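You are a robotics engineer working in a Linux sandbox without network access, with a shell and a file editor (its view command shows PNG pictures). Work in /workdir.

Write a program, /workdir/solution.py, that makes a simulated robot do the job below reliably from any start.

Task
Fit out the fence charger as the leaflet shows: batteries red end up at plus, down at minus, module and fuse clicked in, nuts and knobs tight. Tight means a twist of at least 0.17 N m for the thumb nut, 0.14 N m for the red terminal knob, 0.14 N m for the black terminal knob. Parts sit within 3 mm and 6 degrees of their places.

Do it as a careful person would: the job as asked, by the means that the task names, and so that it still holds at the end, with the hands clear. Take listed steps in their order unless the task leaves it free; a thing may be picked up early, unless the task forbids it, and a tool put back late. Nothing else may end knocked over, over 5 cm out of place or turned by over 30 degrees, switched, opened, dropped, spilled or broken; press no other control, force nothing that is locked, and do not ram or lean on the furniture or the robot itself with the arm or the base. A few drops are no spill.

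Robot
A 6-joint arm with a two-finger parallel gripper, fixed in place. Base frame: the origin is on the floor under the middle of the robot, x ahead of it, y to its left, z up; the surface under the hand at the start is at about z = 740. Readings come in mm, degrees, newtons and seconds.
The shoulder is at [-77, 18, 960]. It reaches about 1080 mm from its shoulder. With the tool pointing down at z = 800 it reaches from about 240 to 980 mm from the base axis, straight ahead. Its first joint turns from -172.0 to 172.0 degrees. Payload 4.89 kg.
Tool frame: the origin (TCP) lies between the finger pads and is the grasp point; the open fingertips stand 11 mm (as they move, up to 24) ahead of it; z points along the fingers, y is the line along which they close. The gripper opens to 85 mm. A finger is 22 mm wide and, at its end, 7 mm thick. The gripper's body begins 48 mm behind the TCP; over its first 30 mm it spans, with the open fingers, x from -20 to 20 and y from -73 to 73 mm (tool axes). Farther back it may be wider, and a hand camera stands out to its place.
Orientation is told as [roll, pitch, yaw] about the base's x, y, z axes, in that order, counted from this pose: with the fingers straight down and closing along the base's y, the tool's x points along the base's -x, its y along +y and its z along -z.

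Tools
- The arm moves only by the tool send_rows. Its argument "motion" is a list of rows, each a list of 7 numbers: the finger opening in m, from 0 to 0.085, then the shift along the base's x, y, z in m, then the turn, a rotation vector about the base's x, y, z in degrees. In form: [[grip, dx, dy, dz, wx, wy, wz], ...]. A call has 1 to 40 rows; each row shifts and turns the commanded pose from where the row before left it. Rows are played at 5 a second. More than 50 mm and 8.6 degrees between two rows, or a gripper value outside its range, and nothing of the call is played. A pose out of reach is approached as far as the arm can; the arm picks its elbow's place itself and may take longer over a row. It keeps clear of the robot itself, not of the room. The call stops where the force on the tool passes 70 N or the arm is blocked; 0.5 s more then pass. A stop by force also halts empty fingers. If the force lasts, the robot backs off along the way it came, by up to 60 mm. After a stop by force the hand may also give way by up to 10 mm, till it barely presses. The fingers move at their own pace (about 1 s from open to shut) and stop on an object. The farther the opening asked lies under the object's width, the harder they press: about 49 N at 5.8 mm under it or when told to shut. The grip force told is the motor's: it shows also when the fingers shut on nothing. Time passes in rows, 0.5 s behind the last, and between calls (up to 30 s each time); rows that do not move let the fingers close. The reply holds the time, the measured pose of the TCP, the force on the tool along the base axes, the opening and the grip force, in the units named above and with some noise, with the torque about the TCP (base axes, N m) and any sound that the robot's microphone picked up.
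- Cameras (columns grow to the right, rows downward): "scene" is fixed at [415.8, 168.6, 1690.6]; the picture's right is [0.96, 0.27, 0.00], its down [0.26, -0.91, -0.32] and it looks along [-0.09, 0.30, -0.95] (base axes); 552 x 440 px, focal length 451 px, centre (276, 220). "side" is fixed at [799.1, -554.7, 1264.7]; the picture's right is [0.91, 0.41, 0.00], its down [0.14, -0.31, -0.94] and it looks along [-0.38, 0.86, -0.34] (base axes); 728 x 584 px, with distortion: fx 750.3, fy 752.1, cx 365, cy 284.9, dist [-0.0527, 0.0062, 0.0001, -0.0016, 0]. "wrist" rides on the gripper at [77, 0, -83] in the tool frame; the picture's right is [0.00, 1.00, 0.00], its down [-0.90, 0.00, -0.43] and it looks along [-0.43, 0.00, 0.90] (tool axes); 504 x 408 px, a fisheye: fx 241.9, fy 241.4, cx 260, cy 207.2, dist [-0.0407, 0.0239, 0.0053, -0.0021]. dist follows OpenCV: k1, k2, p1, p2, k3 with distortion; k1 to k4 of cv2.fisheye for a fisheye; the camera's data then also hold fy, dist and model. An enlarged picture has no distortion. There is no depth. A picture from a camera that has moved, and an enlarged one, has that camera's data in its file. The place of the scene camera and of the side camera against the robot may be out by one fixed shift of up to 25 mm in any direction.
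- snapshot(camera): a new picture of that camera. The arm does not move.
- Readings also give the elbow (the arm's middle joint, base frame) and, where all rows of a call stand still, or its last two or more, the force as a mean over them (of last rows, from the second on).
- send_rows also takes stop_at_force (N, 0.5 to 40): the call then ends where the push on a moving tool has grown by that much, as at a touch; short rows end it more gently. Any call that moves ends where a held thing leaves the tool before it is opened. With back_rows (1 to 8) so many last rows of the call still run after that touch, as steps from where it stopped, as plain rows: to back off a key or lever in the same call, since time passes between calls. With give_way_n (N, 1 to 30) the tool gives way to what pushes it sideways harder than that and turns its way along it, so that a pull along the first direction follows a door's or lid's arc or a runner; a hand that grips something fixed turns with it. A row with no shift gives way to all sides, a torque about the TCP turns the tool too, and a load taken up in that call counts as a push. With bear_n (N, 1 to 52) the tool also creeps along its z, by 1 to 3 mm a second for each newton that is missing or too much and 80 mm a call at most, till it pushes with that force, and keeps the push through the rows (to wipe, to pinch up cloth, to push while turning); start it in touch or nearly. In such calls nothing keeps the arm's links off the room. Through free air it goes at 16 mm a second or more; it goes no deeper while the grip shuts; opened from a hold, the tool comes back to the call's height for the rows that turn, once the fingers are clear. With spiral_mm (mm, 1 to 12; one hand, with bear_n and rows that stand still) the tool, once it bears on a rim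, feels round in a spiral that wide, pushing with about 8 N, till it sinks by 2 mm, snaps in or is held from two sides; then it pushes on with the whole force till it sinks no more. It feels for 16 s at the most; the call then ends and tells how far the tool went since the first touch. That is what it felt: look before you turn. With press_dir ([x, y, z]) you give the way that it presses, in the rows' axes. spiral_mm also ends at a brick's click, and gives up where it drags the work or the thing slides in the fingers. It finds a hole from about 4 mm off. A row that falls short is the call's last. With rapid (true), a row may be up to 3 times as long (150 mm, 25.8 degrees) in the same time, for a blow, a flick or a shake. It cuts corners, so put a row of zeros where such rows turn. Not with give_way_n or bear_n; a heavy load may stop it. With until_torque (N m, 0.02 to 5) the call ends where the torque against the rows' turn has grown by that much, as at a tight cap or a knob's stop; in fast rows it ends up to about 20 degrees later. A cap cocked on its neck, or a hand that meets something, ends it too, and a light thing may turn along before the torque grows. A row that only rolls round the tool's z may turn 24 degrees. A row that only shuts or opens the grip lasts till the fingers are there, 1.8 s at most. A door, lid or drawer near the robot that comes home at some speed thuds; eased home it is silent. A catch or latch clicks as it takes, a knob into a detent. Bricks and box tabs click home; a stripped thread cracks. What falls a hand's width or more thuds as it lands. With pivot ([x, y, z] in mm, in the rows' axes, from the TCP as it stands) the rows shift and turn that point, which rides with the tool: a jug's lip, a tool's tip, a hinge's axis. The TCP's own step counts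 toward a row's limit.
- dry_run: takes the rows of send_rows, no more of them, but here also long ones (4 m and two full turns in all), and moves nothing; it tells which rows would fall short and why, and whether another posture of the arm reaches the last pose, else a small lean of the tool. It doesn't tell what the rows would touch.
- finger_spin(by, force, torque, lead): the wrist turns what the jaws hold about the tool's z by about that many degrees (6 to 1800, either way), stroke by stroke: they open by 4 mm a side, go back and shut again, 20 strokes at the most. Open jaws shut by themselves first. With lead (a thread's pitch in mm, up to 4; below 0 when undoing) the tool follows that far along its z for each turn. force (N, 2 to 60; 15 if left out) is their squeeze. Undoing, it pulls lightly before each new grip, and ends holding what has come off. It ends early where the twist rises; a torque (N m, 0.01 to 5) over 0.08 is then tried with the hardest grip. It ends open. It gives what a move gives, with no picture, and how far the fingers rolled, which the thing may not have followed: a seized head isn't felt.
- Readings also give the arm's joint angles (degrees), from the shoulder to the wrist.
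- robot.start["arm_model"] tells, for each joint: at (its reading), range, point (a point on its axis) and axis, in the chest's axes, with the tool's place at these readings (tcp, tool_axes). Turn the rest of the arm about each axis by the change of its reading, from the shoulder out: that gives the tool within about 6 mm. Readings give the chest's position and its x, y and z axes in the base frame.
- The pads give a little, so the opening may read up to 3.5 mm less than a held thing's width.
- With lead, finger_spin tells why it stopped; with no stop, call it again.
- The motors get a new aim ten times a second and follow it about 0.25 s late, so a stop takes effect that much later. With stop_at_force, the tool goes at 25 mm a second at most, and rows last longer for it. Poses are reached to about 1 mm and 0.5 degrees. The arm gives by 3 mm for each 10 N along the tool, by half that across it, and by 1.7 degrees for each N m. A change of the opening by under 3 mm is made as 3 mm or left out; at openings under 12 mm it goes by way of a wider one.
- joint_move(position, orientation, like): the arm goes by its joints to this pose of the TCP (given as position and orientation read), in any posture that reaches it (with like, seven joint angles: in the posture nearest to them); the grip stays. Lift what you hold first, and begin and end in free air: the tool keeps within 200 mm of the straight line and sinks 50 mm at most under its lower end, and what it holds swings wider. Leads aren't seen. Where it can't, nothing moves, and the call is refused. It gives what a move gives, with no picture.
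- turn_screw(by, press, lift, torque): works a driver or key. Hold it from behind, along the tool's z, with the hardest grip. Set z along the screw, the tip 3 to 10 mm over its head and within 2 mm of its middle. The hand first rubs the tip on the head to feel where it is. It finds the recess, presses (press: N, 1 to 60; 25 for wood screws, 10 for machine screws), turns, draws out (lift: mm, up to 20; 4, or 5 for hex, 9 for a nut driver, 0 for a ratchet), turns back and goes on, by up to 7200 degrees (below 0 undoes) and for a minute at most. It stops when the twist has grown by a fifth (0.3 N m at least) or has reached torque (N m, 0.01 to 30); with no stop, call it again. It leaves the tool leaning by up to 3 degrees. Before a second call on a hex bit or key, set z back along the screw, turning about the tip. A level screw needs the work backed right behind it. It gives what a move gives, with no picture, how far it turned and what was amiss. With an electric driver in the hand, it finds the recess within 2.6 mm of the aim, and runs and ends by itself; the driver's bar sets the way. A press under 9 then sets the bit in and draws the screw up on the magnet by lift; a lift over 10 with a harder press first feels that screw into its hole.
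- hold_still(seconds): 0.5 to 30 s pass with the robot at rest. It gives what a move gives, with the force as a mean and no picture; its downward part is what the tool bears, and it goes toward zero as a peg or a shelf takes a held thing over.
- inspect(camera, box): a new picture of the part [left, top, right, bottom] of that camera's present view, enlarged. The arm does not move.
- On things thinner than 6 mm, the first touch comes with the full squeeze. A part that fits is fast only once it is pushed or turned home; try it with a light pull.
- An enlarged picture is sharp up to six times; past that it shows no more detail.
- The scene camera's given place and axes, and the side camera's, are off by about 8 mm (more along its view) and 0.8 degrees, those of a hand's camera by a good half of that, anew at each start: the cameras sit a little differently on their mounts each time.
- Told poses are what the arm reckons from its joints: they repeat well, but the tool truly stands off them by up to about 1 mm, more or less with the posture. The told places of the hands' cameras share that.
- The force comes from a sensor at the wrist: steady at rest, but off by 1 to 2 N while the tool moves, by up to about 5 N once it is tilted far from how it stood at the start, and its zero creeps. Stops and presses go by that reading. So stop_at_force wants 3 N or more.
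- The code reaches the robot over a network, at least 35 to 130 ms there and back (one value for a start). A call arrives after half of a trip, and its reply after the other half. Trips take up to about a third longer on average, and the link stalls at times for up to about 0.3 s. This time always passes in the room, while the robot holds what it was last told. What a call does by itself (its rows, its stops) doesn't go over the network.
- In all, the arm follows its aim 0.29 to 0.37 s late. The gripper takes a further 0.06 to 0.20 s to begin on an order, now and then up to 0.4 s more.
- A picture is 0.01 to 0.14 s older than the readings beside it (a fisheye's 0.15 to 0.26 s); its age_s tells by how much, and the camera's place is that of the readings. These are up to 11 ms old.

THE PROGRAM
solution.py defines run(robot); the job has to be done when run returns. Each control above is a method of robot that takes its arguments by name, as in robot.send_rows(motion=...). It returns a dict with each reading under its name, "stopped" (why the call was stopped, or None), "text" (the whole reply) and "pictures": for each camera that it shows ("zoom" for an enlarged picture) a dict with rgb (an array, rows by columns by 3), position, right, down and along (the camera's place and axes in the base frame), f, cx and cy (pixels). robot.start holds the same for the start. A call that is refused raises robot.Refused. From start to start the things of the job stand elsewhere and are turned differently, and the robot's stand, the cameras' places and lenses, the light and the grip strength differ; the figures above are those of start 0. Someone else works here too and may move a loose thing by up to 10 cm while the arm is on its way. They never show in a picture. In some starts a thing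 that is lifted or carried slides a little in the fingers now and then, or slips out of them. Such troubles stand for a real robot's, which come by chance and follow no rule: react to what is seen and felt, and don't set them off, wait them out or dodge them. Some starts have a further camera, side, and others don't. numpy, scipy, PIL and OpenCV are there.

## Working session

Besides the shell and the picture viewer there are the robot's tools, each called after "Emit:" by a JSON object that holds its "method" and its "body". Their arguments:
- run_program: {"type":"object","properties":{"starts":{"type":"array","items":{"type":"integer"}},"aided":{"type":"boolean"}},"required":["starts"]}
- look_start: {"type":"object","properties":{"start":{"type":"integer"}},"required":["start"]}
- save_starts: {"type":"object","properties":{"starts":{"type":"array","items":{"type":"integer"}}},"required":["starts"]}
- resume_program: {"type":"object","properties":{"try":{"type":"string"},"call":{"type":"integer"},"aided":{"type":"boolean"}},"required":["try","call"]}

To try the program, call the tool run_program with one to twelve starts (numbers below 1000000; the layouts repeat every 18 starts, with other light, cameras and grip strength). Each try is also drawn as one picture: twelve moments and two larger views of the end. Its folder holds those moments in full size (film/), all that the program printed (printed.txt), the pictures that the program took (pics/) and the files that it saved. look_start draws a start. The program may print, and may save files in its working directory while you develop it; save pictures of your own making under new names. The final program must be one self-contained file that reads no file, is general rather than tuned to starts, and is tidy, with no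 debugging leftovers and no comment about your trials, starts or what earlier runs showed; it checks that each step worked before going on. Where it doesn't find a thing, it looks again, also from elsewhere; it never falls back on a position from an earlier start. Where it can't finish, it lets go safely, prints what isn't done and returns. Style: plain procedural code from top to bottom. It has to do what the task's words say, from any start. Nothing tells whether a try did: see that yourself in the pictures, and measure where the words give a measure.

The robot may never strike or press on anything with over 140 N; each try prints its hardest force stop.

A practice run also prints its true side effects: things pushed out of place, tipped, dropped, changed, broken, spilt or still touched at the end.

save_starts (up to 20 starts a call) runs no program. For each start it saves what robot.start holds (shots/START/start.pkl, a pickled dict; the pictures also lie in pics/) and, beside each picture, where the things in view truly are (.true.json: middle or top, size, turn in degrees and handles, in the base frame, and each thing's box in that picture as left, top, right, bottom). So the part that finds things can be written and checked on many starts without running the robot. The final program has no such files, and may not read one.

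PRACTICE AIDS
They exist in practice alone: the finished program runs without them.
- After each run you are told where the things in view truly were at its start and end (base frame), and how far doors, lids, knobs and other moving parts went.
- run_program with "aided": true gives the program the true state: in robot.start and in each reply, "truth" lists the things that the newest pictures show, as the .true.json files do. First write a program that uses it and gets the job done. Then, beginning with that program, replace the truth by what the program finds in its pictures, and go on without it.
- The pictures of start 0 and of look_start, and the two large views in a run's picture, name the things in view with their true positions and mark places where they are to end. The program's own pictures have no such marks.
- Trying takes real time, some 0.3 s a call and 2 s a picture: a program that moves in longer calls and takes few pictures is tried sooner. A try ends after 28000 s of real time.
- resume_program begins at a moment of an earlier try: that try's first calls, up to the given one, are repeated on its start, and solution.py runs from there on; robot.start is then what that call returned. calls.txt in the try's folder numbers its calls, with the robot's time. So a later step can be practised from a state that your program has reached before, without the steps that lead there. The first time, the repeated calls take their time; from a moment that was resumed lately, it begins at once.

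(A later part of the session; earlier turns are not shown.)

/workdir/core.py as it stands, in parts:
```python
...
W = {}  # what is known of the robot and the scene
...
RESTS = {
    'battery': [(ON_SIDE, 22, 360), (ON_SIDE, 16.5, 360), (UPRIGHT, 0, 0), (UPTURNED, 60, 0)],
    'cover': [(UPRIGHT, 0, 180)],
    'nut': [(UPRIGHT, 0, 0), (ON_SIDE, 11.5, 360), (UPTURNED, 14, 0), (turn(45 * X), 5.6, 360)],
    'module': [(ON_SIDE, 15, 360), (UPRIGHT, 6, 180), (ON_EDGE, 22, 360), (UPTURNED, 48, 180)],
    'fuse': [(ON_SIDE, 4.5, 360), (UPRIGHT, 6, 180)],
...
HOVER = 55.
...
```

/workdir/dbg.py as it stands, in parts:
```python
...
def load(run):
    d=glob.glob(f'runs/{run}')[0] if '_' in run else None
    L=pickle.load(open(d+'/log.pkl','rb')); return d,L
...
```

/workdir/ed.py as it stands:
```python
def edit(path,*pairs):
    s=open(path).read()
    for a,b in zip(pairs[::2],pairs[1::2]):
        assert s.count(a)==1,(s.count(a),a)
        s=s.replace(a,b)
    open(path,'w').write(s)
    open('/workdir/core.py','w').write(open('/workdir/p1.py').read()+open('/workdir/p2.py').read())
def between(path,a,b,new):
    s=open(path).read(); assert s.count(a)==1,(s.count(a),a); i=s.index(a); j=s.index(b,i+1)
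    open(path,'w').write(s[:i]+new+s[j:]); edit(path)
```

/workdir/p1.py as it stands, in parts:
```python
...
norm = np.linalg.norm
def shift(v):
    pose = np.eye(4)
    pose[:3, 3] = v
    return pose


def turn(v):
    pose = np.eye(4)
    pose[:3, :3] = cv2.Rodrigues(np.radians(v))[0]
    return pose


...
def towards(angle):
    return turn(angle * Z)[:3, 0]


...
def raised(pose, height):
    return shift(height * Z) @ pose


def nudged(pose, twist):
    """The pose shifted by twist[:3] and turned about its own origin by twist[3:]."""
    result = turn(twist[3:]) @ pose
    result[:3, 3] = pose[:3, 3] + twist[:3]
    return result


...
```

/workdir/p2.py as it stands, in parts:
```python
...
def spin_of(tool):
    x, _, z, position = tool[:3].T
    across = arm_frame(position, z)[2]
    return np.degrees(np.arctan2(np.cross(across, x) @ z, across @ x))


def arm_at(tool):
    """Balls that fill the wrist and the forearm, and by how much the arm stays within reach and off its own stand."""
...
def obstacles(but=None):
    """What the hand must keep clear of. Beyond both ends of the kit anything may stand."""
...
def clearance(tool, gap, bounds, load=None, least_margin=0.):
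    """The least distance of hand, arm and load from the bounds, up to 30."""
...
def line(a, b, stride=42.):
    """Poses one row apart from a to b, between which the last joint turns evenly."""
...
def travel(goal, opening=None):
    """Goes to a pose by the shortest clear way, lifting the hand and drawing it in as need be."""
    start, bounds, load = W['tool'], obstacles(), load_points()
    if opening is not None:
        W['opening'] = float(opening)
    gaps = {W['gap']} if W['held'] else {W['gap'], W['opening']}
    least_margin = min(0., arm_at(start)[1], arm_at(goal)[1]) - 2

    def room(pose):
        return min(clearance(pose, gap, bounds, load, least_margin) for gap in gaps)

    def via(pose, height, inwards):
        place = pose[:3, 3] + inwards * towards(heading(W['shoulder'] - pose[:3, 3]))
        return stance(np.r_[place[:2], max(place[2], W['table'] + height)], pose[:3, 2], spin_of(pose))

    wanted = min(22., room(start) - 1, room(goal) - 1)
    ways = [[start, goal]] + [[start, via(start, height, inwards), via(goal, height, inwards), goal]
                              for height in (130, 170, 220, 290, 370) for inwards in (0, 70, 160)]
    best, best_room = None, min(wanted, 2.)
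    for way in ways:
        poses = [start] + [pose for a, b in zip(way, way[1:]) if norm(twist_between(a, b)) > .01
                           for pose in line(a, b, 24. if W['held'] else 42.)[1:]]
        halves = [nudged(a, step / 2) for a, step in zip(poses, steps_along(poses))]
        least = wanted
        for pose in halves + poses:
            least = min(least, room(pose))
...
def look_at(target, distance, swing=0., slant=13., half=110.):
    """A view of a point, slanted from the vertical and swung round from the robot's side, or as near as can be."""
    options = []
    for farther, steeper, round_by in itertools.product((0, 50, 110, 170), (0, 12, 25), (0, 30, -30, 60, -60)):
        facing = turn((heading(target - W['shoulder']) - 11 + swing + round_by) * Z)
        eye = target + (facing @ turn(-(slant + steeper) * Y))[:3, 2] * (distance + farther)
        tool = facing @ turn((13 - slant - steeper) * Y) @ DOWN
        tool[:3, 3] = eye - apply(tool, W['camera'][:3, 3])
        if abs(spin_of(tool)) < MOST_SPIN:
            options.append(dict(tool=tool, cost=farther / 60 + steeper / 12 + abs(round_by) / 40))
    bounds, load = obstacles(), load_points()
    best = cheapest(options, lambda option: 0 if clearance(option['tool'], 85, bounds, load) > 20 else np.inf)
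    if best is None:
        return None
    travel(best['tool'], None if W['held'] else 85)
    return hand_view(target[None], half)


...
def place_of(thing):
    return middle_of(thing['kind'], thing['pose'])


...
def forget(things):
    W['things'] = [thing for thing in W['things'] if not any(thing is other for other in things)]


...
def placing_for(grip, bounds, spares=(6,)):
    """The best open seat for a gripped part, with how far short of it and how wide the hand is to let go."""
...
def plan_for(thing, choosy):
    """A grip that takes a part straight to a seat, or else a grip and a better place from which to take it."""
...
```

```bash
cd /workdir && cat calls.py dbg.py t71.py t73.py t25.py | head -170; python calls.py 020_start258 272 310 2>&1 | cut -c1-200 | head -50
```

```text
from dbg import *
d,L=load(sys.argv[1]); a,b=int(sys.argv[2]),int(sys.argv[3]); name=sys.argv[4] if len(sys.argv)>4 else None
for e in L:
    if a<=e['n']<=b and 'reply' in e:
        r=e['reply']; ts=[(t['centre'],t['yaw'],t['tilt']) for t in r.get('truth') or [] if name and name in t['name']]
        print(e['n'],e['by'][-3:-1],e['rows'],r.get('position'),r.get('wrist_force'),r.get('finger_gap'),(r.get('stopped') or '')[8:50],r.get('heard') or '',ts if e['name']=='inspect' else '')
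import pickle,json,glob,sys,numpy as np,cv2
from PIL import Image
import core
from core import *
from show import tiles
np.set_printoptions(suppress=True,precision=2,linewidth=200)
def load(run):
    d=glob.glob(f'runs/{run}')[0] if '_' in run else None
    L=pickle.load(open(d+'/log.pkl','rb')); return d,L
def view(d,L,n):
    e=[e for e in L if e['n']==n and 'state' in e and e['name'] in('inspect','snapshot')][0]
    k=[x['n'] for x in L if x['name']=='inspect'].index(n); f=sorted(glob.glob(f'{d}/pics/*_zoom.png'),key=lambda f:int(f.split('/')[-1].split('_')[0]))[k]; j=json.load(open(f[:-4]+'.json'))
    j['rgb']=np.array(Image.open(f).convert('RGB')); W.clear(); W.update(e['state']); W.setdefault('astray',None); W.setdefault('cells',W.get('felt'))
    v=view_of(j,'zoom' in f); v['hand']=[apply(W['tool'],p) for p in finger_pieces(round(W['gap']))+[PALM]]; v['screens']=[planes_of(p) for p in v['hand']]
    v['truth']=e['reply'].get('truth'); v['im']=j['rgb'].copy(); v['by']=e['by']; return v
def draw(v,kind,pose,col=(0,255,255),others=()):
    _,u,_,_,seen=outline(kind,pose,v,others)
    for q in u[seen]: cv2.circle(v['im'],tuple(np.round(q*4).astype(int)),4,col,-1,shift=2)
def after(L,n): return [e for e in L if e['n']>=n and 'state' in e and (e['n']>n or e['name'] in('fit','end'))][0]['state']
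def overlay(d,L,n):
    v=view(d,L,n); s=after(L,n); held=[(W['held']['kind'],W['tool']@inv(s['held']['hold'] if s['held'] else W['held']['hold']))] if W['held'] else []
    o=planes_at(fitted_parts()+held)
    draw(v,'case',s['case'],others=o); draw(v,'leaflet',s['leaflet'],(255,0,0),planes_at([('case',s['case'])]))
    for k,p in held: draw(v,k,p,(255,255,0))
    for t in s['things']: draw(v,t['kind'],t['pose'],(255,0,255))
    return v['im'],f'{d[5:]} {n} {v["by"][-2]}'
if __name__=='__main__':
    ims=[]
    for a in sys.argv[2:]:
        r,ns=a.split(':'); d,L=load(r)
        ims+=[overlay(d,L,int(n)) for n in ns.split(',')]
    tiles(ims,min(4,len(ims)),int(sys.argv[1]),'v/a.png')
# replay all examine calls of a run batch offline
from dbg import *
import time,re
NAME={'nut':'nut','battery':'batter','cover':'cover','module':'module','fuse':'fuse','red knob':'red','black knob':'black'}
def cases(run):
    d,L=load(run); ns=[e['n'] for e in L if e['name']=='inspect' and e['by'][-3]=='examine']
    for line in open(d+'/log.txt'):
        m=re.match(r'(\d+) \d+s +examined ([a-z ]+) \[.*was \[([^\]]*)\]',line)
        if m:
            n=int(m[1]); k=[x for x in ns if x<=n][-3:]; k=[x for x in k if n-x<8]
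            yield d,L,k,m[2],np.array(m[3].split(),float)
def one(d,L,ns,kind,place):
    vs=[view(d,L,n) for n in ns]
    c=[t for t in W['things'] if t['kind']==kind and norm(place_of(t)-place)<3]
    if not c: return print(d,ns,kind,'no guess')
    g=c[0]
    apart=[(t['kind'],t['pose']) for t in W['things'] if t['kind']=='holder' or norm(place_of(t)-place)>40]
    t0=time.time(); pose,sc=fit_freely(kind,g['pose'],vs,planes_at([('case',W['case'])]+fitted_parts()+apart))
    m=middle_of(kind,pose); tr=min([t for v in vs for t in v['truth'] or [] if NAME[kind] in t['name']],key=lambda t:norm(m-t['centre']),default=None)
    print(d[5:],ns[-1],kind,m.round(),'tilt',round(np.degrees(np.arccos(np.clip(pose[2,2],-1,1)))),'score %.2f'%sc,'|',tr and (round(norm(m-tr['centre'])),tr['tilt']),round(time.time()-t0),flush=True)
    return vs,pose
if __name__=='__main__':
    kinds=sys.argv[1].split(',')
    for run in sys.argv[2:]:
        seen=0
        for c in cases(run):
            if c[3] in kinds and seen<4: one(*c); seen+=1
from t25 import *
import time
d,L=load('018_start215'); W.clear(); W.update(after(L,343)); th=min([t for t in W['things'] if t['kind']=='nut'],key=lambda t:t['pose'][2,2])
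p0=th['pose'][:3,3].copy()
W['fitted']=[]
for kind in ('nut','red knob','battery'):
  for o,h,per in RESTS[kind]:
    for yaw in (0,70,160,250) if per else (0,):
        th['kind']=kind; th['pose']=shift([p0[0],p0[1],W['table']+h])@turn(yaw*Z)@o; t0=time.time(); s=''
        for moves in range(5):
            try: g,rest=plan_for(th,choosy=moves < (1 if kind in PLUGS else 3 if kind in THREADED else 0))
            except RuntimeError as e: s+=' FAIL'; break
            s+=f" [lean {np.degrees(np.arccos(min(1,-g['tool'][2,2]))):.0f} hold {g['hold'][2,2]:.2f}]"
            if rest is None: break
            th['pose']=rest; s+=f'->{rest[2,2]:.1f}'
        print(kind,o[2,2].round(2),yaw,s,round(time.time()-t0),flush=True)
from dbg import *
import core
def why(tool,gap,bounds,names=None):
    arm,mg=arm_at(tool)
    if mg<0: return 'reach'
    balls=np.vstack([np.c_[apply(tool,HAND_BALLS[:,:3]),HAND_BALLS[:,3]],arm]); d=distances(balls[:,:3],bounds)-balls[:,3]
    i,j=np.unravel_index(d.argmin(),d.shape)
    pts=apply(tool,np.vstack(finger_pieces(round(gap)))); e=distances(pts,bounds); k,l=np.unravel_index(e.argmin(),e.shape)
    return f'ball{j}-b{i}{(2*bounds[1][i]).round()} {d.min():.1f} finger-b{k}{(2*bounds[1][k]).round()} {e.min():.1f}'
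def study(run,n,kind):
    d,L=load(run); W.clear(); W.update(after(L,n)); th=max([t for t in W['things'] if t['kind']==kind],key=lambda t:t['score'])
    print('==',run,n,place_of(th),'case y toward robot:',W['case'][:3,1]@(W['shoulder']-W['case'][:3,3])>0,'axis heading rel',wrap(heading(th['pose'][:3,2])-heading(W['shoulder']-place_of(th))).round())
    b=obstacles(but=th)
    for g in grips_on(kind,th["pose"],b):
        s=''
        for seat in open_seats(kind)[:1]:
            for t in turns_of(kind):
                tool=W['case']@seat@t@g['hold']; back=-tool[:3,2]; lean=np.degrees(np.arccos(back[2]))
                if lean<80: s+=f"\n      lean {lean:.0f} aside {wrap(heading(back)-heading(W['shoulder']-tool[:3,3])):.0f} spin {spin_of(tool):.0f} awk {awkwardness(tool):.1f} "+why(tool,g['width']+6,b)
        if s: print('  grip',g['width'],round(g['cost'],1),'lean',np.degrees(np.arccos(-g['tool'][2,2])).round(),'spin',round(spin_of(g['tool'])),s)
if __name__=='__main__':
    study('010_start3',370,'fuse'); study('010_start9',614,'module')
272 ['make_fast', 'height_seen'] 0 None None None   []
273 ['look_at', 'travel'] 12 [568.8, -94.5, 1106.6] [0.4, -0.1, -0.3] 85.3   
274 ['survey', 'look_at'] 0 None None None   []
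275 ['look_at', 'travel'] 12 [691.9, -481.6, 1057.6] [0.2, 0.0, -0.7] 85.3   
276 ['confirmed', 'look_at'] 0 None None None   []
277 ['look_at', 'travel'] 12 [755.5, -398.2, 1042.0] [-0.4, -0.6, -1.1] 85.3   
278 ['examine', 'look_at'] 0 None None None   []
279 ['look_at', 'travel'] 22 [605.4, -530.4, 1041.7] [0.2, 0.2, 0.0] 85.3   
280 ['examine', 'look_at'] 0 None None None   []
281 ['look_at', 'travel'] 12 [667.4, -447.4, 1055.5] [-0.1, -0.1, -0.6] 85.3   
282 ['examine', 'look_at'] 0 None None None   []
283 ['look_at', 'travel'] 18 [497.2, 182.9, 1105.7] [-0.1, 0.1, -0.3] 85.3   
284 ['survey', 'look_at'] 0 None None None   []
285 ['look_at', 'travel'] 10 [521.4, 478.9, 1105.3] [-0.2, 0.0, -0.4] 85.3   
286 ['survey', 'look_at'] 0 None None None   []
287 ['look_at', 'travel'] 9 [603.9, 200.1, 1076.4] [-0.1, -0.1, -0.3] 85.3   
288 ['refind_case', 'look_at'] 0 None None None   []
289 ['look_at', 'travel'] 7 [715.9, 68.7, 1105.0] [-0.2, 0.3, 0.0] 85.3   
290 ['survey', 'look_at'] 0 None None None   []
291 ['look_at', 'travel'] 7 [603.5, 199.8, 1075.5] [0.0, 0.1, -0.2] 85.3   
292 ['refind_case', 'look_at'] 0 None None None   []
293 ['look_at', 'travel'] 6 [689.4, 71.6, 1105.2] [-0.4, 0.1, 0.0] 85.3   
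294 ['survey', 'look_at'] 0 None None None   []
295 ['look_at', 'travel'] 13 [310.7, 200.2, 891.9] [0.1, -0.4, -0.8] 85.3   
296 ['examine', 'look_at'] 0 None None None   []
297 ['look_at', 'travel'] 30 [336.5, 181.1, 891.4] [-0.6, 0.1, -0.1] 85.3   
298 ['examine', 'look_at'] 0 None None None   []
299 ['look_at', 'travel'] 22 [603.6, 198.6, 1075.3] [-0.3, 0.0, -0.3] 85.3   
300 ['refind_case', 'look_at'] 0 None None None   []
301 ['look_at', 'travel'] 3 [604.3, 199.1, 1075.4] [-0.2, 0.2, -0.5] 85.3   
302 ['refind_case', 'look_at'] 0 None None None   []
303 ['look_at', 'travel'] 3 [577.4, 195.6, 1105.8] [0.5, 0.4, -0.1] 85.3   
304 ['survey', 'look_at'] 0 None None None   []
305 ['look_at', 'travel'] 11 [310.3, 200.0, 891.6] [0.3, -0.5, -0.5] 85.3   
306 ['examine', 'look_at'] 0 None None None   []
307 ['look_at', 'travel'] 11 [603.5, 199.4, 1075.2] [-0.4, 0.1, -0.1] 85.3   
308 ['refind_case', 'look_at'] 0 None None None   []
309 ['look_at', 'travel'] 3 [603.6, 199.4, 1075.1] [-0.4, 0.2, 0.0] 85.3   
310 ['refind_case', 'look_at'] 0 None None None   []
```

```bash
cd /workdir && cat > t83.py <<'EOF'
from t25 import *
d,L=load('020_start258')
def st(n):
    e=[e for e in L if e['n']==n and 'state' in e][0]; W.clear(); W.update(e['state']); return e
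class Fake:
    pass
for n in (290,298,306):
    st(n); print(n,W['tool'][:3,3],'spin',spin_of(W['tool']),'margin',arm_at(W['tool'])[1],'shoulder',W['shoulder'])
    print([(t['kind'],place_of(t).round(),round(t['score'],2)) for t in W['things'] if t['kind']=='nut'])
    def trav(goal,opening=None):
        b=obstacles()
        print('  goal',goal[:3,3],goal[:3,2],'spin',round(spin_of(goal)),'margin',arm_at(goal)[1])
        P=line(W['tool'],goal)
        print('   margins',[round(arm_at(p)[1]) for p in P]); print('   room',[round(clearance(p,85,b,None,-999)) for p in P])
        raise KeyError
    core.travel=trav
    for t in W['things']:
        if t['kind']=='nut':
            for args in ((290,0),(230,-80,30),(230,80,30),(230,0,18)):
                try: print(args,look_at(place_of(t),*args))
                except KeyError: pass
EOF
python t83.py 2>&1 | cut -c1-220 | head -80; cat t77.py | head -40
```

```text
290 [ 715.9   68.7 1105. ] spin -0.21432430338078273 margin 133.21447537868437 shoulder [ 59.9   0.1 959.7]
[('nut', array([319., 186., 749.]), np.float64(0.86))]
(290, 0) None
  goal [310.49 200.17 891.46] [ 0.17 -0.24 -0.96] spin 82 margin 3.0483365343521314
   margins [133, 174, 184, 155, 127, 102, 78, 57, 38, 23, 11, 4, 3]
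   room [30, 30, 30, 30, 30, 30, 30, 30, 30, 30, 30, 30, 30]
  goal [335.69 180.16 891.46] [-0.28  0.08 -0.96] spin -161 margin 37.08855056037112
   margins [133, 149, 166, 182, 198, 187, 175, 164, 153, 143, 133, 123, 113, 104, 95, 86, 78, 70, 62, 55, 49, 43, 37]
   room [30, 30, 30, 30, 30, 30, 30, 30, 30, 30, 30, 30, 30, 30, 30, 30, 30, 30, 30, 30, 30, 30, 30]
  goal [280.32 214.54 883.97] [ 0.41 -0.29 -0.87] spin 75 margin 19.976719242657197
   margins [133, 177, 177, 145, 115, 87, 62, 40, 21, 7, -1, -3, 4, 20]
   room [30, 30, 30, 30, 30, 30, 30, 30, 30, 30, 30, 30, 30, 30]
298 [336.5 181.1 891.4] spin -160.5879452505973 margin 38.66572926401475 shoulder [ 59.9   0.1 959.7]
[('nut', array([319., 186., 749.]), np.float64(0.86))]
(290, 0) None
  goal [310.49 200.17 891.46] [ 0.17 -0.24 -0.96] spin 82 margin 3.0483365343521314
   margins [39, 35, 32, 29, 26, 23, 20, 18, 15, 13, 11, 9, 7, 5, 4, 3, 2, 1, 0, -1, -1, -1, -1, -1, 0, 0, 1, 2, 3]
   room [30, 30, 30, 30, 30, 30, 30, 30, 30, 30, 30, 30, 30, 30, 30, 30, 30, 30, 30, 30, 30, 30, 30, 30, 30, 30, 30, 30, 30]
  goal [335.69 180.16 891.46] [-0.28  0.08 -0.96] spin -161 margin 37.08855056037112
   margins [39, 37]
   room [30, 30]
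  goal [280.32 214.54 883.97] [ 0.41 -0.29 -0.87] spin 75 margin 19.976719242657197
   margins [39, 33, 27, 21, 16, 11, 6, 2, -2, -6, -9, -12, -14, -16, -17, -17, -17, -16, -15, -13, -11, -8, -4, 0, 5, 9, 15, 20]
   room [30, 30, 30, 30, 30, 30, 30, 30, 30, 30, 30, 30, 30, 30, 30, 30, 30, 30, 30, 30, 30, 30, 30, 30, 30, 30, 30, 30]
306 [310.3 200.  891.6] spin 81.91947986189017 margin 2.391545600399084 shoulder [ 59.9   0.1 959.7]
[('nut', array([319., 186., 749.]), np.float64(0.86))]
(290, 0) None
  goal [310.49 200.17 891.46] [ 0.17 -0.24 -0.96] spin 82 margin 3.0483365343521314
   margins [2, 3]
   room [30, 30]
  goal [335.69 180.16 891.46] [-0.28  0.08 -0.96] spin -161 margin 37.08855056037112
   margins [2, 1, 0, -1, -1, -2, -2, -2, -2, -2, -1, 0, 0, 2, 3, 4, 6, 8, 10, 12, 14, 16, 19, 22, 25, 28, 31, 34, 37]
   room [30, 30, 30, 30, 30, 30, 30, 30, 30, 30, 30, 30, 30, 30, 30, 30, 30, 30, 30, 30, 30, 30, 30, 30, 30, 30, 30, 30, 30]
  goal [280.32 214.54 883.97] [ 0.41 -0.29 -0.87] spin 75 margin 19.976719242657197
   margins [2, 2, 8, 20]
   room [30, 30, 30, 30]
from dbg import *
rows=[]
for d in sorted(glob.glob('runs/01[0-9]_*')):
    try: L=pickle.load(open(d+'/log.pkl','rb')); W.update([e for e in L if 'state' in e][0]['state'])
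    except Exception: continue
    for e in L:
        r=e.get('reply') or {}
        if 'joint angles' not in r: continue
        W['heard']=''; note(r); t=W['tool']
        wrist,normal,across=arm_frame(t[:3,3],t[:3,2]); end=wrist+100*across-127*normal; ahead=np.cross(normal,Z); sh=W['shoulder']
        rows.append([any(k.startswith('out of') for k in r),*np.array(r['joint angles'])[[0,1,3,4,5]],(wrist-sh)@ahead,wrist[2]-sh[2],(end-sh)@ahead,end[2]-sh[2],norm((wrist-sh)[:2]),norm(wrist[:2]),sh[0]])
R=np.array(rows); np.save('reach.npy',R); np.set_printoptions(precision=0)
print('fail q1 q2 q4 q5 q6 wout wup eout eup wrad wbase shx')
F=R[R[:,0]>0]; print(np.unique((F[:,1:]/[12,3,3,6,9,15,15,15,15,15,15,1]).round(),axis=0,return_index=True)[1].shape); print(F[np.unique((F[:,2:]/[4,4,8,30,25,25,25,25,25,25,1]).round(),axis=0,return_index=True)[1]][:,1:])
G=R[R[:,0]==0]
for name,c in (('q2',2),('wout',6),('eout',8),('wrad',10)): print(name,np.percentile(G[:,c],[0,.02,.1,.5,2,10]))
import matplotlib; matplotlib.use('Agg')
```

```bash
cd /workdir && python - <<'EOF'
import pickle,numpy as np
s=pickle.load(open('shots/0/start.pkl','rb'))
for k,v in s['arm_model'].items(): print(k,v)
EOF
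python t77.py 2>&1 | head -60; grep -c "Trying again" runs/020_*/log.txt; grep -h "Trying again" runs/020_*/log.txt | grep -v "clear way"
```

```text
at [82.29, 1.2, 0.0, 103.44, 104.62, 90.01, 82.31]
range [[-170.0, 170.0], [-95.0, 112.0], [0.0, 0.0], [2.0, 164.0], [-66.0, 273.0], [-170.0, 170.0], [-175.0, 175.0]]
point [[60.0, 0.0, 0.0], [-76.8, 18.5, 0.0], [-76.8, 18.5, 0.0], [54.3, 9.7, 424.9], [105.1, 385.6, 325.8], [-20.7, 402.6, 325.8], [-7.3, 501.7, 225.8]]
axis [[0.0, 0.0, 1.0], [-0.991, 0.1342, 0.0], [0.0, 0.0, 0.0], [-0.991, 0.1342, 0.0], [0.991, -0.1342, 0.0], [-0.1342, -0.991, 0.0004], [0.0001, -0.0004, -1.0]]
slides [False, False, False, False, False, False, False]
tcp [-7.3, 501.6, 83.8]
tool_axes [[-1.0, 0.0003, -0.0001], [0.0003, 1.0, -0.0004], [0.0001, -0.0004, -1.0]]
fail q1 q2 q4 q5 q6 wout wup eout eup wrad wbase shx
(20,)
[[  33.  -23.  114.   91.   90.  324.  388.  224.  388.  351.  388.   60.]
 [  66.  -16.  109.   93.   90.  373.  387.  273.  386.  396.  405.   60.]
 [  61.  -16.  109.   93.   90.  376.  387.  276.  387.  399.  413.   60.]
 [  67.  -16.  109.   93.   90.  375.  387.  275.  388.  398.  406.   60.]
 [  61.  -16.  109.   93.   90.  378.  387.  278.  388.  401.  415.   60.]
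 [  60.  -16.  109.   93.   90.  376.  388.  276.  387.  399.  414.   60.]
 [  62.  -16.  109.   93.   90.  376.  388.  276.  388.  399.  412.   60.]
 [  60.  -16.  109.   93.   90.  376.  388.  276.  388.  399.  414.   60.]
 [  49.  -17.  145.  156.   74.  273.  212.  185.  165.  304.  325.   60.]
 [ -11.   -2.  159.  186.   50.  226.  112.  138.   63.  263.  320.   60.]
 [  48.   46.  157.  255.   64.  216.   13.  155.  -66.  254.  271.   60.]
 [  49.   46.  157.  256.   64.  215.   13.  155.  -67.  254.  270.   60.]
 [   8.   49.  156.  262.   64.  208.    9.  153.  -74.  248.  295.   60.]
 [  46.   46.  157.  262.   64.  207.   18.  155.  -68.  246.  264.   60.]
 [  42.   53.  146.  251.   68.  272.  -36.  210. -115.  303.  330.   60.]
 [  50.   51.  149.  264.   62.  241.  -10.  198. -100.  276.  293.   60.]
 [  42.   52.  154.  268.   59.  212.   -5.  164.  -93.  251.  273.   60.]]
q2 [-38. -37. -22.  -7.   2.  19.]
wout [209. 225. 239. 287. 339. 448.]
eout [119. 132. 151. 202. 260. 358.]
wrad [248. 262. 274. 317. 365. 467.]
Traceback (most recent call last):
  File "/workdir/t77.py", line 17, in <module>
    import matplotlib; matplotlib.use('Agg')
    ^^^^^^^^^^^^^^^^^
ModuleNotFoundError: No module named 'matplotlib'
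runs/020_start252/log.txt:1
runs/020_start253/log.txt:0
runs/020_start254/log.txt:0
runs/020_start255/log.txt:0
runs/020_start256/log.txt:1
runs/020_start257/log.txt:0
runs/020_start258/log.txt:14
runs/020_start259/log.txt:0
runs/020_start260/log.txt:0
runs/020_start261/log.txt:0
runs/020_start262/log.txt:0
runs/020_start263/log.txt:0
189 338s Trying again: the cover is no longer where it was.
311 603s Trying again: the module slipped out of the fingers.
```

```bash
cd /workdir && python - <<'EOF'
from ed import *
edit('p2.py',"""                              for height in (130, 170, 220, 290, 370) for inwards in (0, 70, 160)]""",
"""                              for height in (130, 170, 220, 290, 370) for inwards in (0, 70, 160, -60, -130)]""",
'''"""Goes to a pose by the shortest clear way, lifting the hand and drawing it in as need be."""''',
'''"""Goes to a pose by the shortest clear way, lifting the hand and taking it in or out as need be."""''',
"""    for farther, steeper, round_by in itertools.product((0, 50, 110, 170), (0, 12, 25), (0, 30, -30, 60, -60)):
""","""    changes = (0, 50, 110, 170), (0, 12, 25, -15, -30, -45), (0, 30, -30, 60, -60)
    for farther, steeper, round_by in itertools.product(*changes):
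""",
"cost=farther / 60 + steeper / 12 + abs(round_by) / 40))","cost=farther / 60 + max(steeper / 12, -steeper / 8) + abs(round_by) / 40))")
EOF
cat > t84.py <<'EOF'
from t25 import *
import time,json
for s in range(18):
    f=glob.glob(f'shots/{s}/pics/*scene*.true.json')
    T=json.load(open(f[0])); T=T if isinstance(T,list) else T.get('things',T)
    import pickle; st=pickle.load(open(f'shots/{s}/start.pkl','rb')); sh=np.array(st['chest position'])+st['arm_model']['point'][0]
    r=sorted((round(norm((np.array(t.get('centre',t.get('middle')))-sh)[:2])),t['name']) for t in T)
    print(s,r[:2],r[-1:])
EOF
python t84.py
```

```text
0 [(460, 'battery cover'), (467, 'red terminal knob')] [(787, 'battery')]
1 [(467, 'thumb nut'), (491, 'red terminal knob')] [(884, 'battery')]
2 [(508, 'thumb nut'), (549, 'black terminal knob')] [(959, 'battery')]
3 [(511, 'blade fuse'), (573, 'red terminal knob')] [(888, 'battery')]
4 [(444, 'black terminal knob'), (470, 'battery cover')] [(851, 'battery')]
5 [(394, 'black terminal knob'), (394, 'red terminal knob')] [(806, 'battery')]
6 [(320, 'thumb nut'), (409, 'black terminal knob')] [(772, 'battery')]
7 [(549, 'black terminal knob'), (598, 'battery cover')] [(927, 'battery')]
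8 [(441, 'black terminal knob'), (444, 'blade fuse')] [(884, 'battery')]
9 [(571, 'red terminal knob'), (606, 'thumb nut')] [(912, 'battery')]
10 [(423, 'black terminal knob'), (486, 'blade fuse')] [(850, 'battery')]
11 [(422, 'red terminal knob'), (485, 'battery cover')] [(918, 'leaflet')]
12 [(421, 'black terminal knob'), (456, 'blade fuse')] [(888, 'battery')]
13 [(508, 'blade fuse'), (531, 'thumb nut')] [(897, 'battery')]
14 [(490, 'blade fuse'), (532, 'red terminal knob')] [(959, 'battery')]
15 [(462, 'black terminal knob'), (506, 'blade fuse')] [(851, 'battery')]
16 [(517, 'black terminal knob'), (599, 'thumb nut')] [(898, 'battery')]
17 [(372, 'red terminal knob'), (404, 'thumb nut')] [(754, 'pillar')]
```

```bash
cd /workdir && cat > t85.py <<'EOF'
from t25 import *
import time
d,L=load('020_start258')
def st(n):
    e=[e for e in L if e['n']==n and 'state' in e][0]; W.clear(); W.update(e['state']); return e
def send(steps,**o):
    for s in steps: W['tool']=nudged(W['tool'],s)
    W['gap']=W['opening']
core.send=send; core.hand_view=lambda *a:'view'
def desc(t): return f"z{t[2,3]:.0f} lean{np.degrees(np.arccos(min(1,-t[2,2]))):.0f}"
for kind in sys.argv[1].split(','):
 for r in (320,290,260,230):
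  for hd in (36,):
    for k,(o,h,per) in enumerate(RESTS[kind][:2]):
        st(290); W['things']=[dict(t) for t in W['things']]; W['troubles']=[]; t0=time.time()
        th=[t for t in W['things'] if t['kind']=='nut'][0]; th['kind']=kind
        p=W['shoulder']+r*towards(hd); th['pose']=shift([p[0],p[1],W['table']+h])@turn(20*Z)@o; s=''
        for args in ((290,0),(230,-80,30),(230,80,30),(230,0,18)):
            try: s+=' '+(desc(W['tool']) if look_at(place_of(th),*args) else 'None')+';'
            except RuntimeError: s+=' NOWAY;'
        try:
            g,rest=plan_for(th,True); s+=f" grip {desc(g['tool'])} rest {rest is not None}"
            travel(raised(g['tool'],HOVER),g['opening']); s+=' ok'
            W['tool']=raised(g['tool'],57); forget([th]); W['held']=dict(g)
            goal=raised(rest@g['hold'],HOVER) if rest is not None else raised(placing_for(g,obstacles())['tool'],55)
            travel(goal); s+=' carried'
        except RuntimeError as e: s+=' FAIL '+str(e)
        print(kind,r,k,s,round(time.time()-t0),flush=True)
EOF
python t85.py "nut,red knob,fuse" 2>&1 | cut -c1-200
```

```text
nut 320 0  z939 lean15; z891 lean17; z891 lean17; z884 lean10; grip z766 lean0 rest False ok carried 1
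nut 320 1  z941 lean15; z894 lean17; z894 lean17; z886 lean10; grip z765 lean45 rest True ok carried 1
nut 290 0  z939 lean15; z891 lean17; z885 lean29; z884 lean10; grip z768 lean25 rest False ok carried 1
nut 290 1  z941 lean15; z887 lean29; z887 lean29; z886 lean10; grip z765 lean45 rest True ok carried 1
nut 260 0  z939 lean15; z885 lean29; z881 lean13; z884 lean10; grip z768 lean25 rest False ok carried 1
nut 260 1  z941 lean15; z887 lean29; z883 lean13; z886 lean10; grip z765 lean45 rest True ok carried 1
nut 230 0  z916 lean30; z885 lean29; z862 lean28; z866 lean25; grip z768 lean25 rest False ok carried 1
nut 230 1  z919 lean30; z887 lean29; z864 lean28; z869 lean25; grip z763 lean55 rest False ok carried 0
red knob 320 0  z943 lean15; z896 lean17; z896 lean17; z888 lean10; grip z771 lean0 rest False ok carried 1
red knob 320 1  z942 lean15; z895 lean17; z895 lean17; z887 lean10; grip z765 lean45 rest True ok carried 1
red knob 290 0  z943 lean15; z889 lean29; z889 lean29; z888 lean10; grip z770 lean25 rest False ok carried 1
red knob 290 1  z942 lean15; z888 lean29; z888 lean29; z887 lean10; grip z765 lean45 rest True ok carried 1
red knob 260 0  z943 lean15; z889 lean29; z885 lean13; z888 lean10; grip z770 lean25 rest False ok carried 1
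red knob 260 1  z942 lean15; z888 lean29; z884 lean13; z887 lean10; grip z765 lean45 rest True ok carried 1
red knob 230 0  z920 lean30; z889 lean29; z866 lean28; z871 lean25; grip z770 lean25 rest False ok carried 1
red knob 230 1  z919 lean30; z888 lean29; z865 lean28; z870 lean25; grip z765 lean55 rest False ok carried 0
fuse 320 0  z934 lean15; z887 lean17; z887 lean17; z879 lean10; grip z765 lean0 rest True ok carried 1
fuse 320 1  z957 lean15; z909 lean17; z909 lean17; z902 lean10; grip z790 lean0 rest False ok carried 0
fuse 290 0  z934 lean15; z887 lean17; z880 lean29; z879 lean10; grip z767 lean35 rest True ok carried 1
fuse 290 1  z957 lean15; z903 lean29; z903 lean29; z902 lean10; grip z788 lean25 rest False ok carried 1
fuse 260 0  z934 lean15; z880 lean29; z876 lean13; z879 lean10; grip z766 lean45 rest True ok carried 1
fuse 260 1  z934 lean30; z903 lean29; z899 lean13; z884 lean25; grip z788 lean25 rest False ok carried 0
fuse 230 0  z912 lean30; z880 lean29; z857 lean28; z862 lean25; grip z764 lean55 rest True ok carried 1
fuse 230 1  z934 lean30; z903 lean29; z880 lean28; z884 lean25; grip z788 lean25 rest False ok carried 0
```

```bash
cd /workdir && cat stub.py && cmp stub.py solution.py && echo same; cat dev.py | head -70
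```

```text
import sys; sys.path.insert(0,'/workdir')
import dev
def run(robot): dev.go(robot)
same
"""Development wrapper: logs calls and state."""
import pickle,time,copy,builtins,traceback,sys,os
import numpy as np
import core
from core import W
CHAOS={}; RNG=np.random.default_rng(); LOG=[]; ECHO=[]; N=[0]; T0=[time.time()]; CLOCK=[0.]
def state():
    s={k:v for k,v in W.items() if k not in('robot','lens','things')}
    s['things']=[dict(t,view=None) for t in W.get('things',[])]
    return copy.deepcopy(s)
class Proxy:
    def __init__(s,robot): s.r=robot; s.start=robot.start; s.Refused=robot.Refused
    def __getattr__(s,name):
        f=getattr(s.r,name)
        def call(**k):
            by=[x.name for x in traceback.extract_stack()[-5:-1]]
            if name=='send_rows' and W.get('held') and CHAOS.get(W['held']['kind']) and (('travel' in by and len(k['motion'])>4) or (by[-2]=='pick_up' and len(k['motion'])==4 and RNG.random()<.4)):
                CHAOS[W['held']['kind']]-=1; m=[list(x) for x in k['motion']]; i=int(RNG.integers(0,min(len(m)-2,5))); g=m[0][0]
                m=m[:i+4]
                for x in m[i:]: x[0]=min(.085,W['held']['width']/1000+.01)
                f(motion=m); N[0]+=1; k=dict(motion=[[g,0,0,0,0,0,0]]*3); core.print('CHAOS drop',W['held']['kind'],i,len(m))
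            r=f(**k); N[0]+=1; CLOCK[0]=r.get('clock',CLOCK[0])
            e=dict(n=N[0],name=name,args={a:b for a,b in k.items() if a!='motion'},rows=len(k.get('motion',[])),reply={a:b for a,b in r.items() if a not in('pictures','text')},by=[x.name for x in traceback.extract_stack()[-5:-1]])
            if name in('inspect','snapshot'): e['state']=state()
            if r.get('stopped') or r.get('heard'): e['text']=r['text']
            LOG.append(e); return r
        return call
def go(robot,resume=None):
    out=open('log.txt','w')
    def pr(*a):
        line=f'{N[0]} {CLOCK[0]:.0f}s '+' '.join(str(x) for x in a); out.write(line+'\n'); out.flush()
        if str(a[0]).startswith(('Trying','Stopped','The hand','Not done','Done')) and (ECHO.append(1) or len(ECHO)<1 or not str(a[0]).startswith('Trying')): builtins.print(line)
    core.print=pr
    np.set_printoptions(suppress=True,precision=2,linewidth=200)
    fit=core.fit
    def logged(*a):
        LOG.append(dict(n=N[0],name='fit',state=state())); pr('== fit',a); pickle.dump(LOG,open('log.pkl','wb')); return fit(*a)
    core.fit=logged
    p=Proxy(robot); LOG.append(dict(n=0,name='start',reply={'truth':robot.start.get('truth')}))
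    try:
        if resume: resume(p)
        else: core.run(p)
    except Exception:
        pr('Stopped: CRASH',traceback.format_exc()[-900:])
    finally:
        LOG.append(dict(n=N[0],name='end',state=state())); pickle.dump(LOG,open('log.pkl','wb')); core.fit=fit
        builtins.print('calls',N[0],'clock',CLOCK[0],'real',round(time.time()-T0[0]),'cpu',round(time.process_time()))
```

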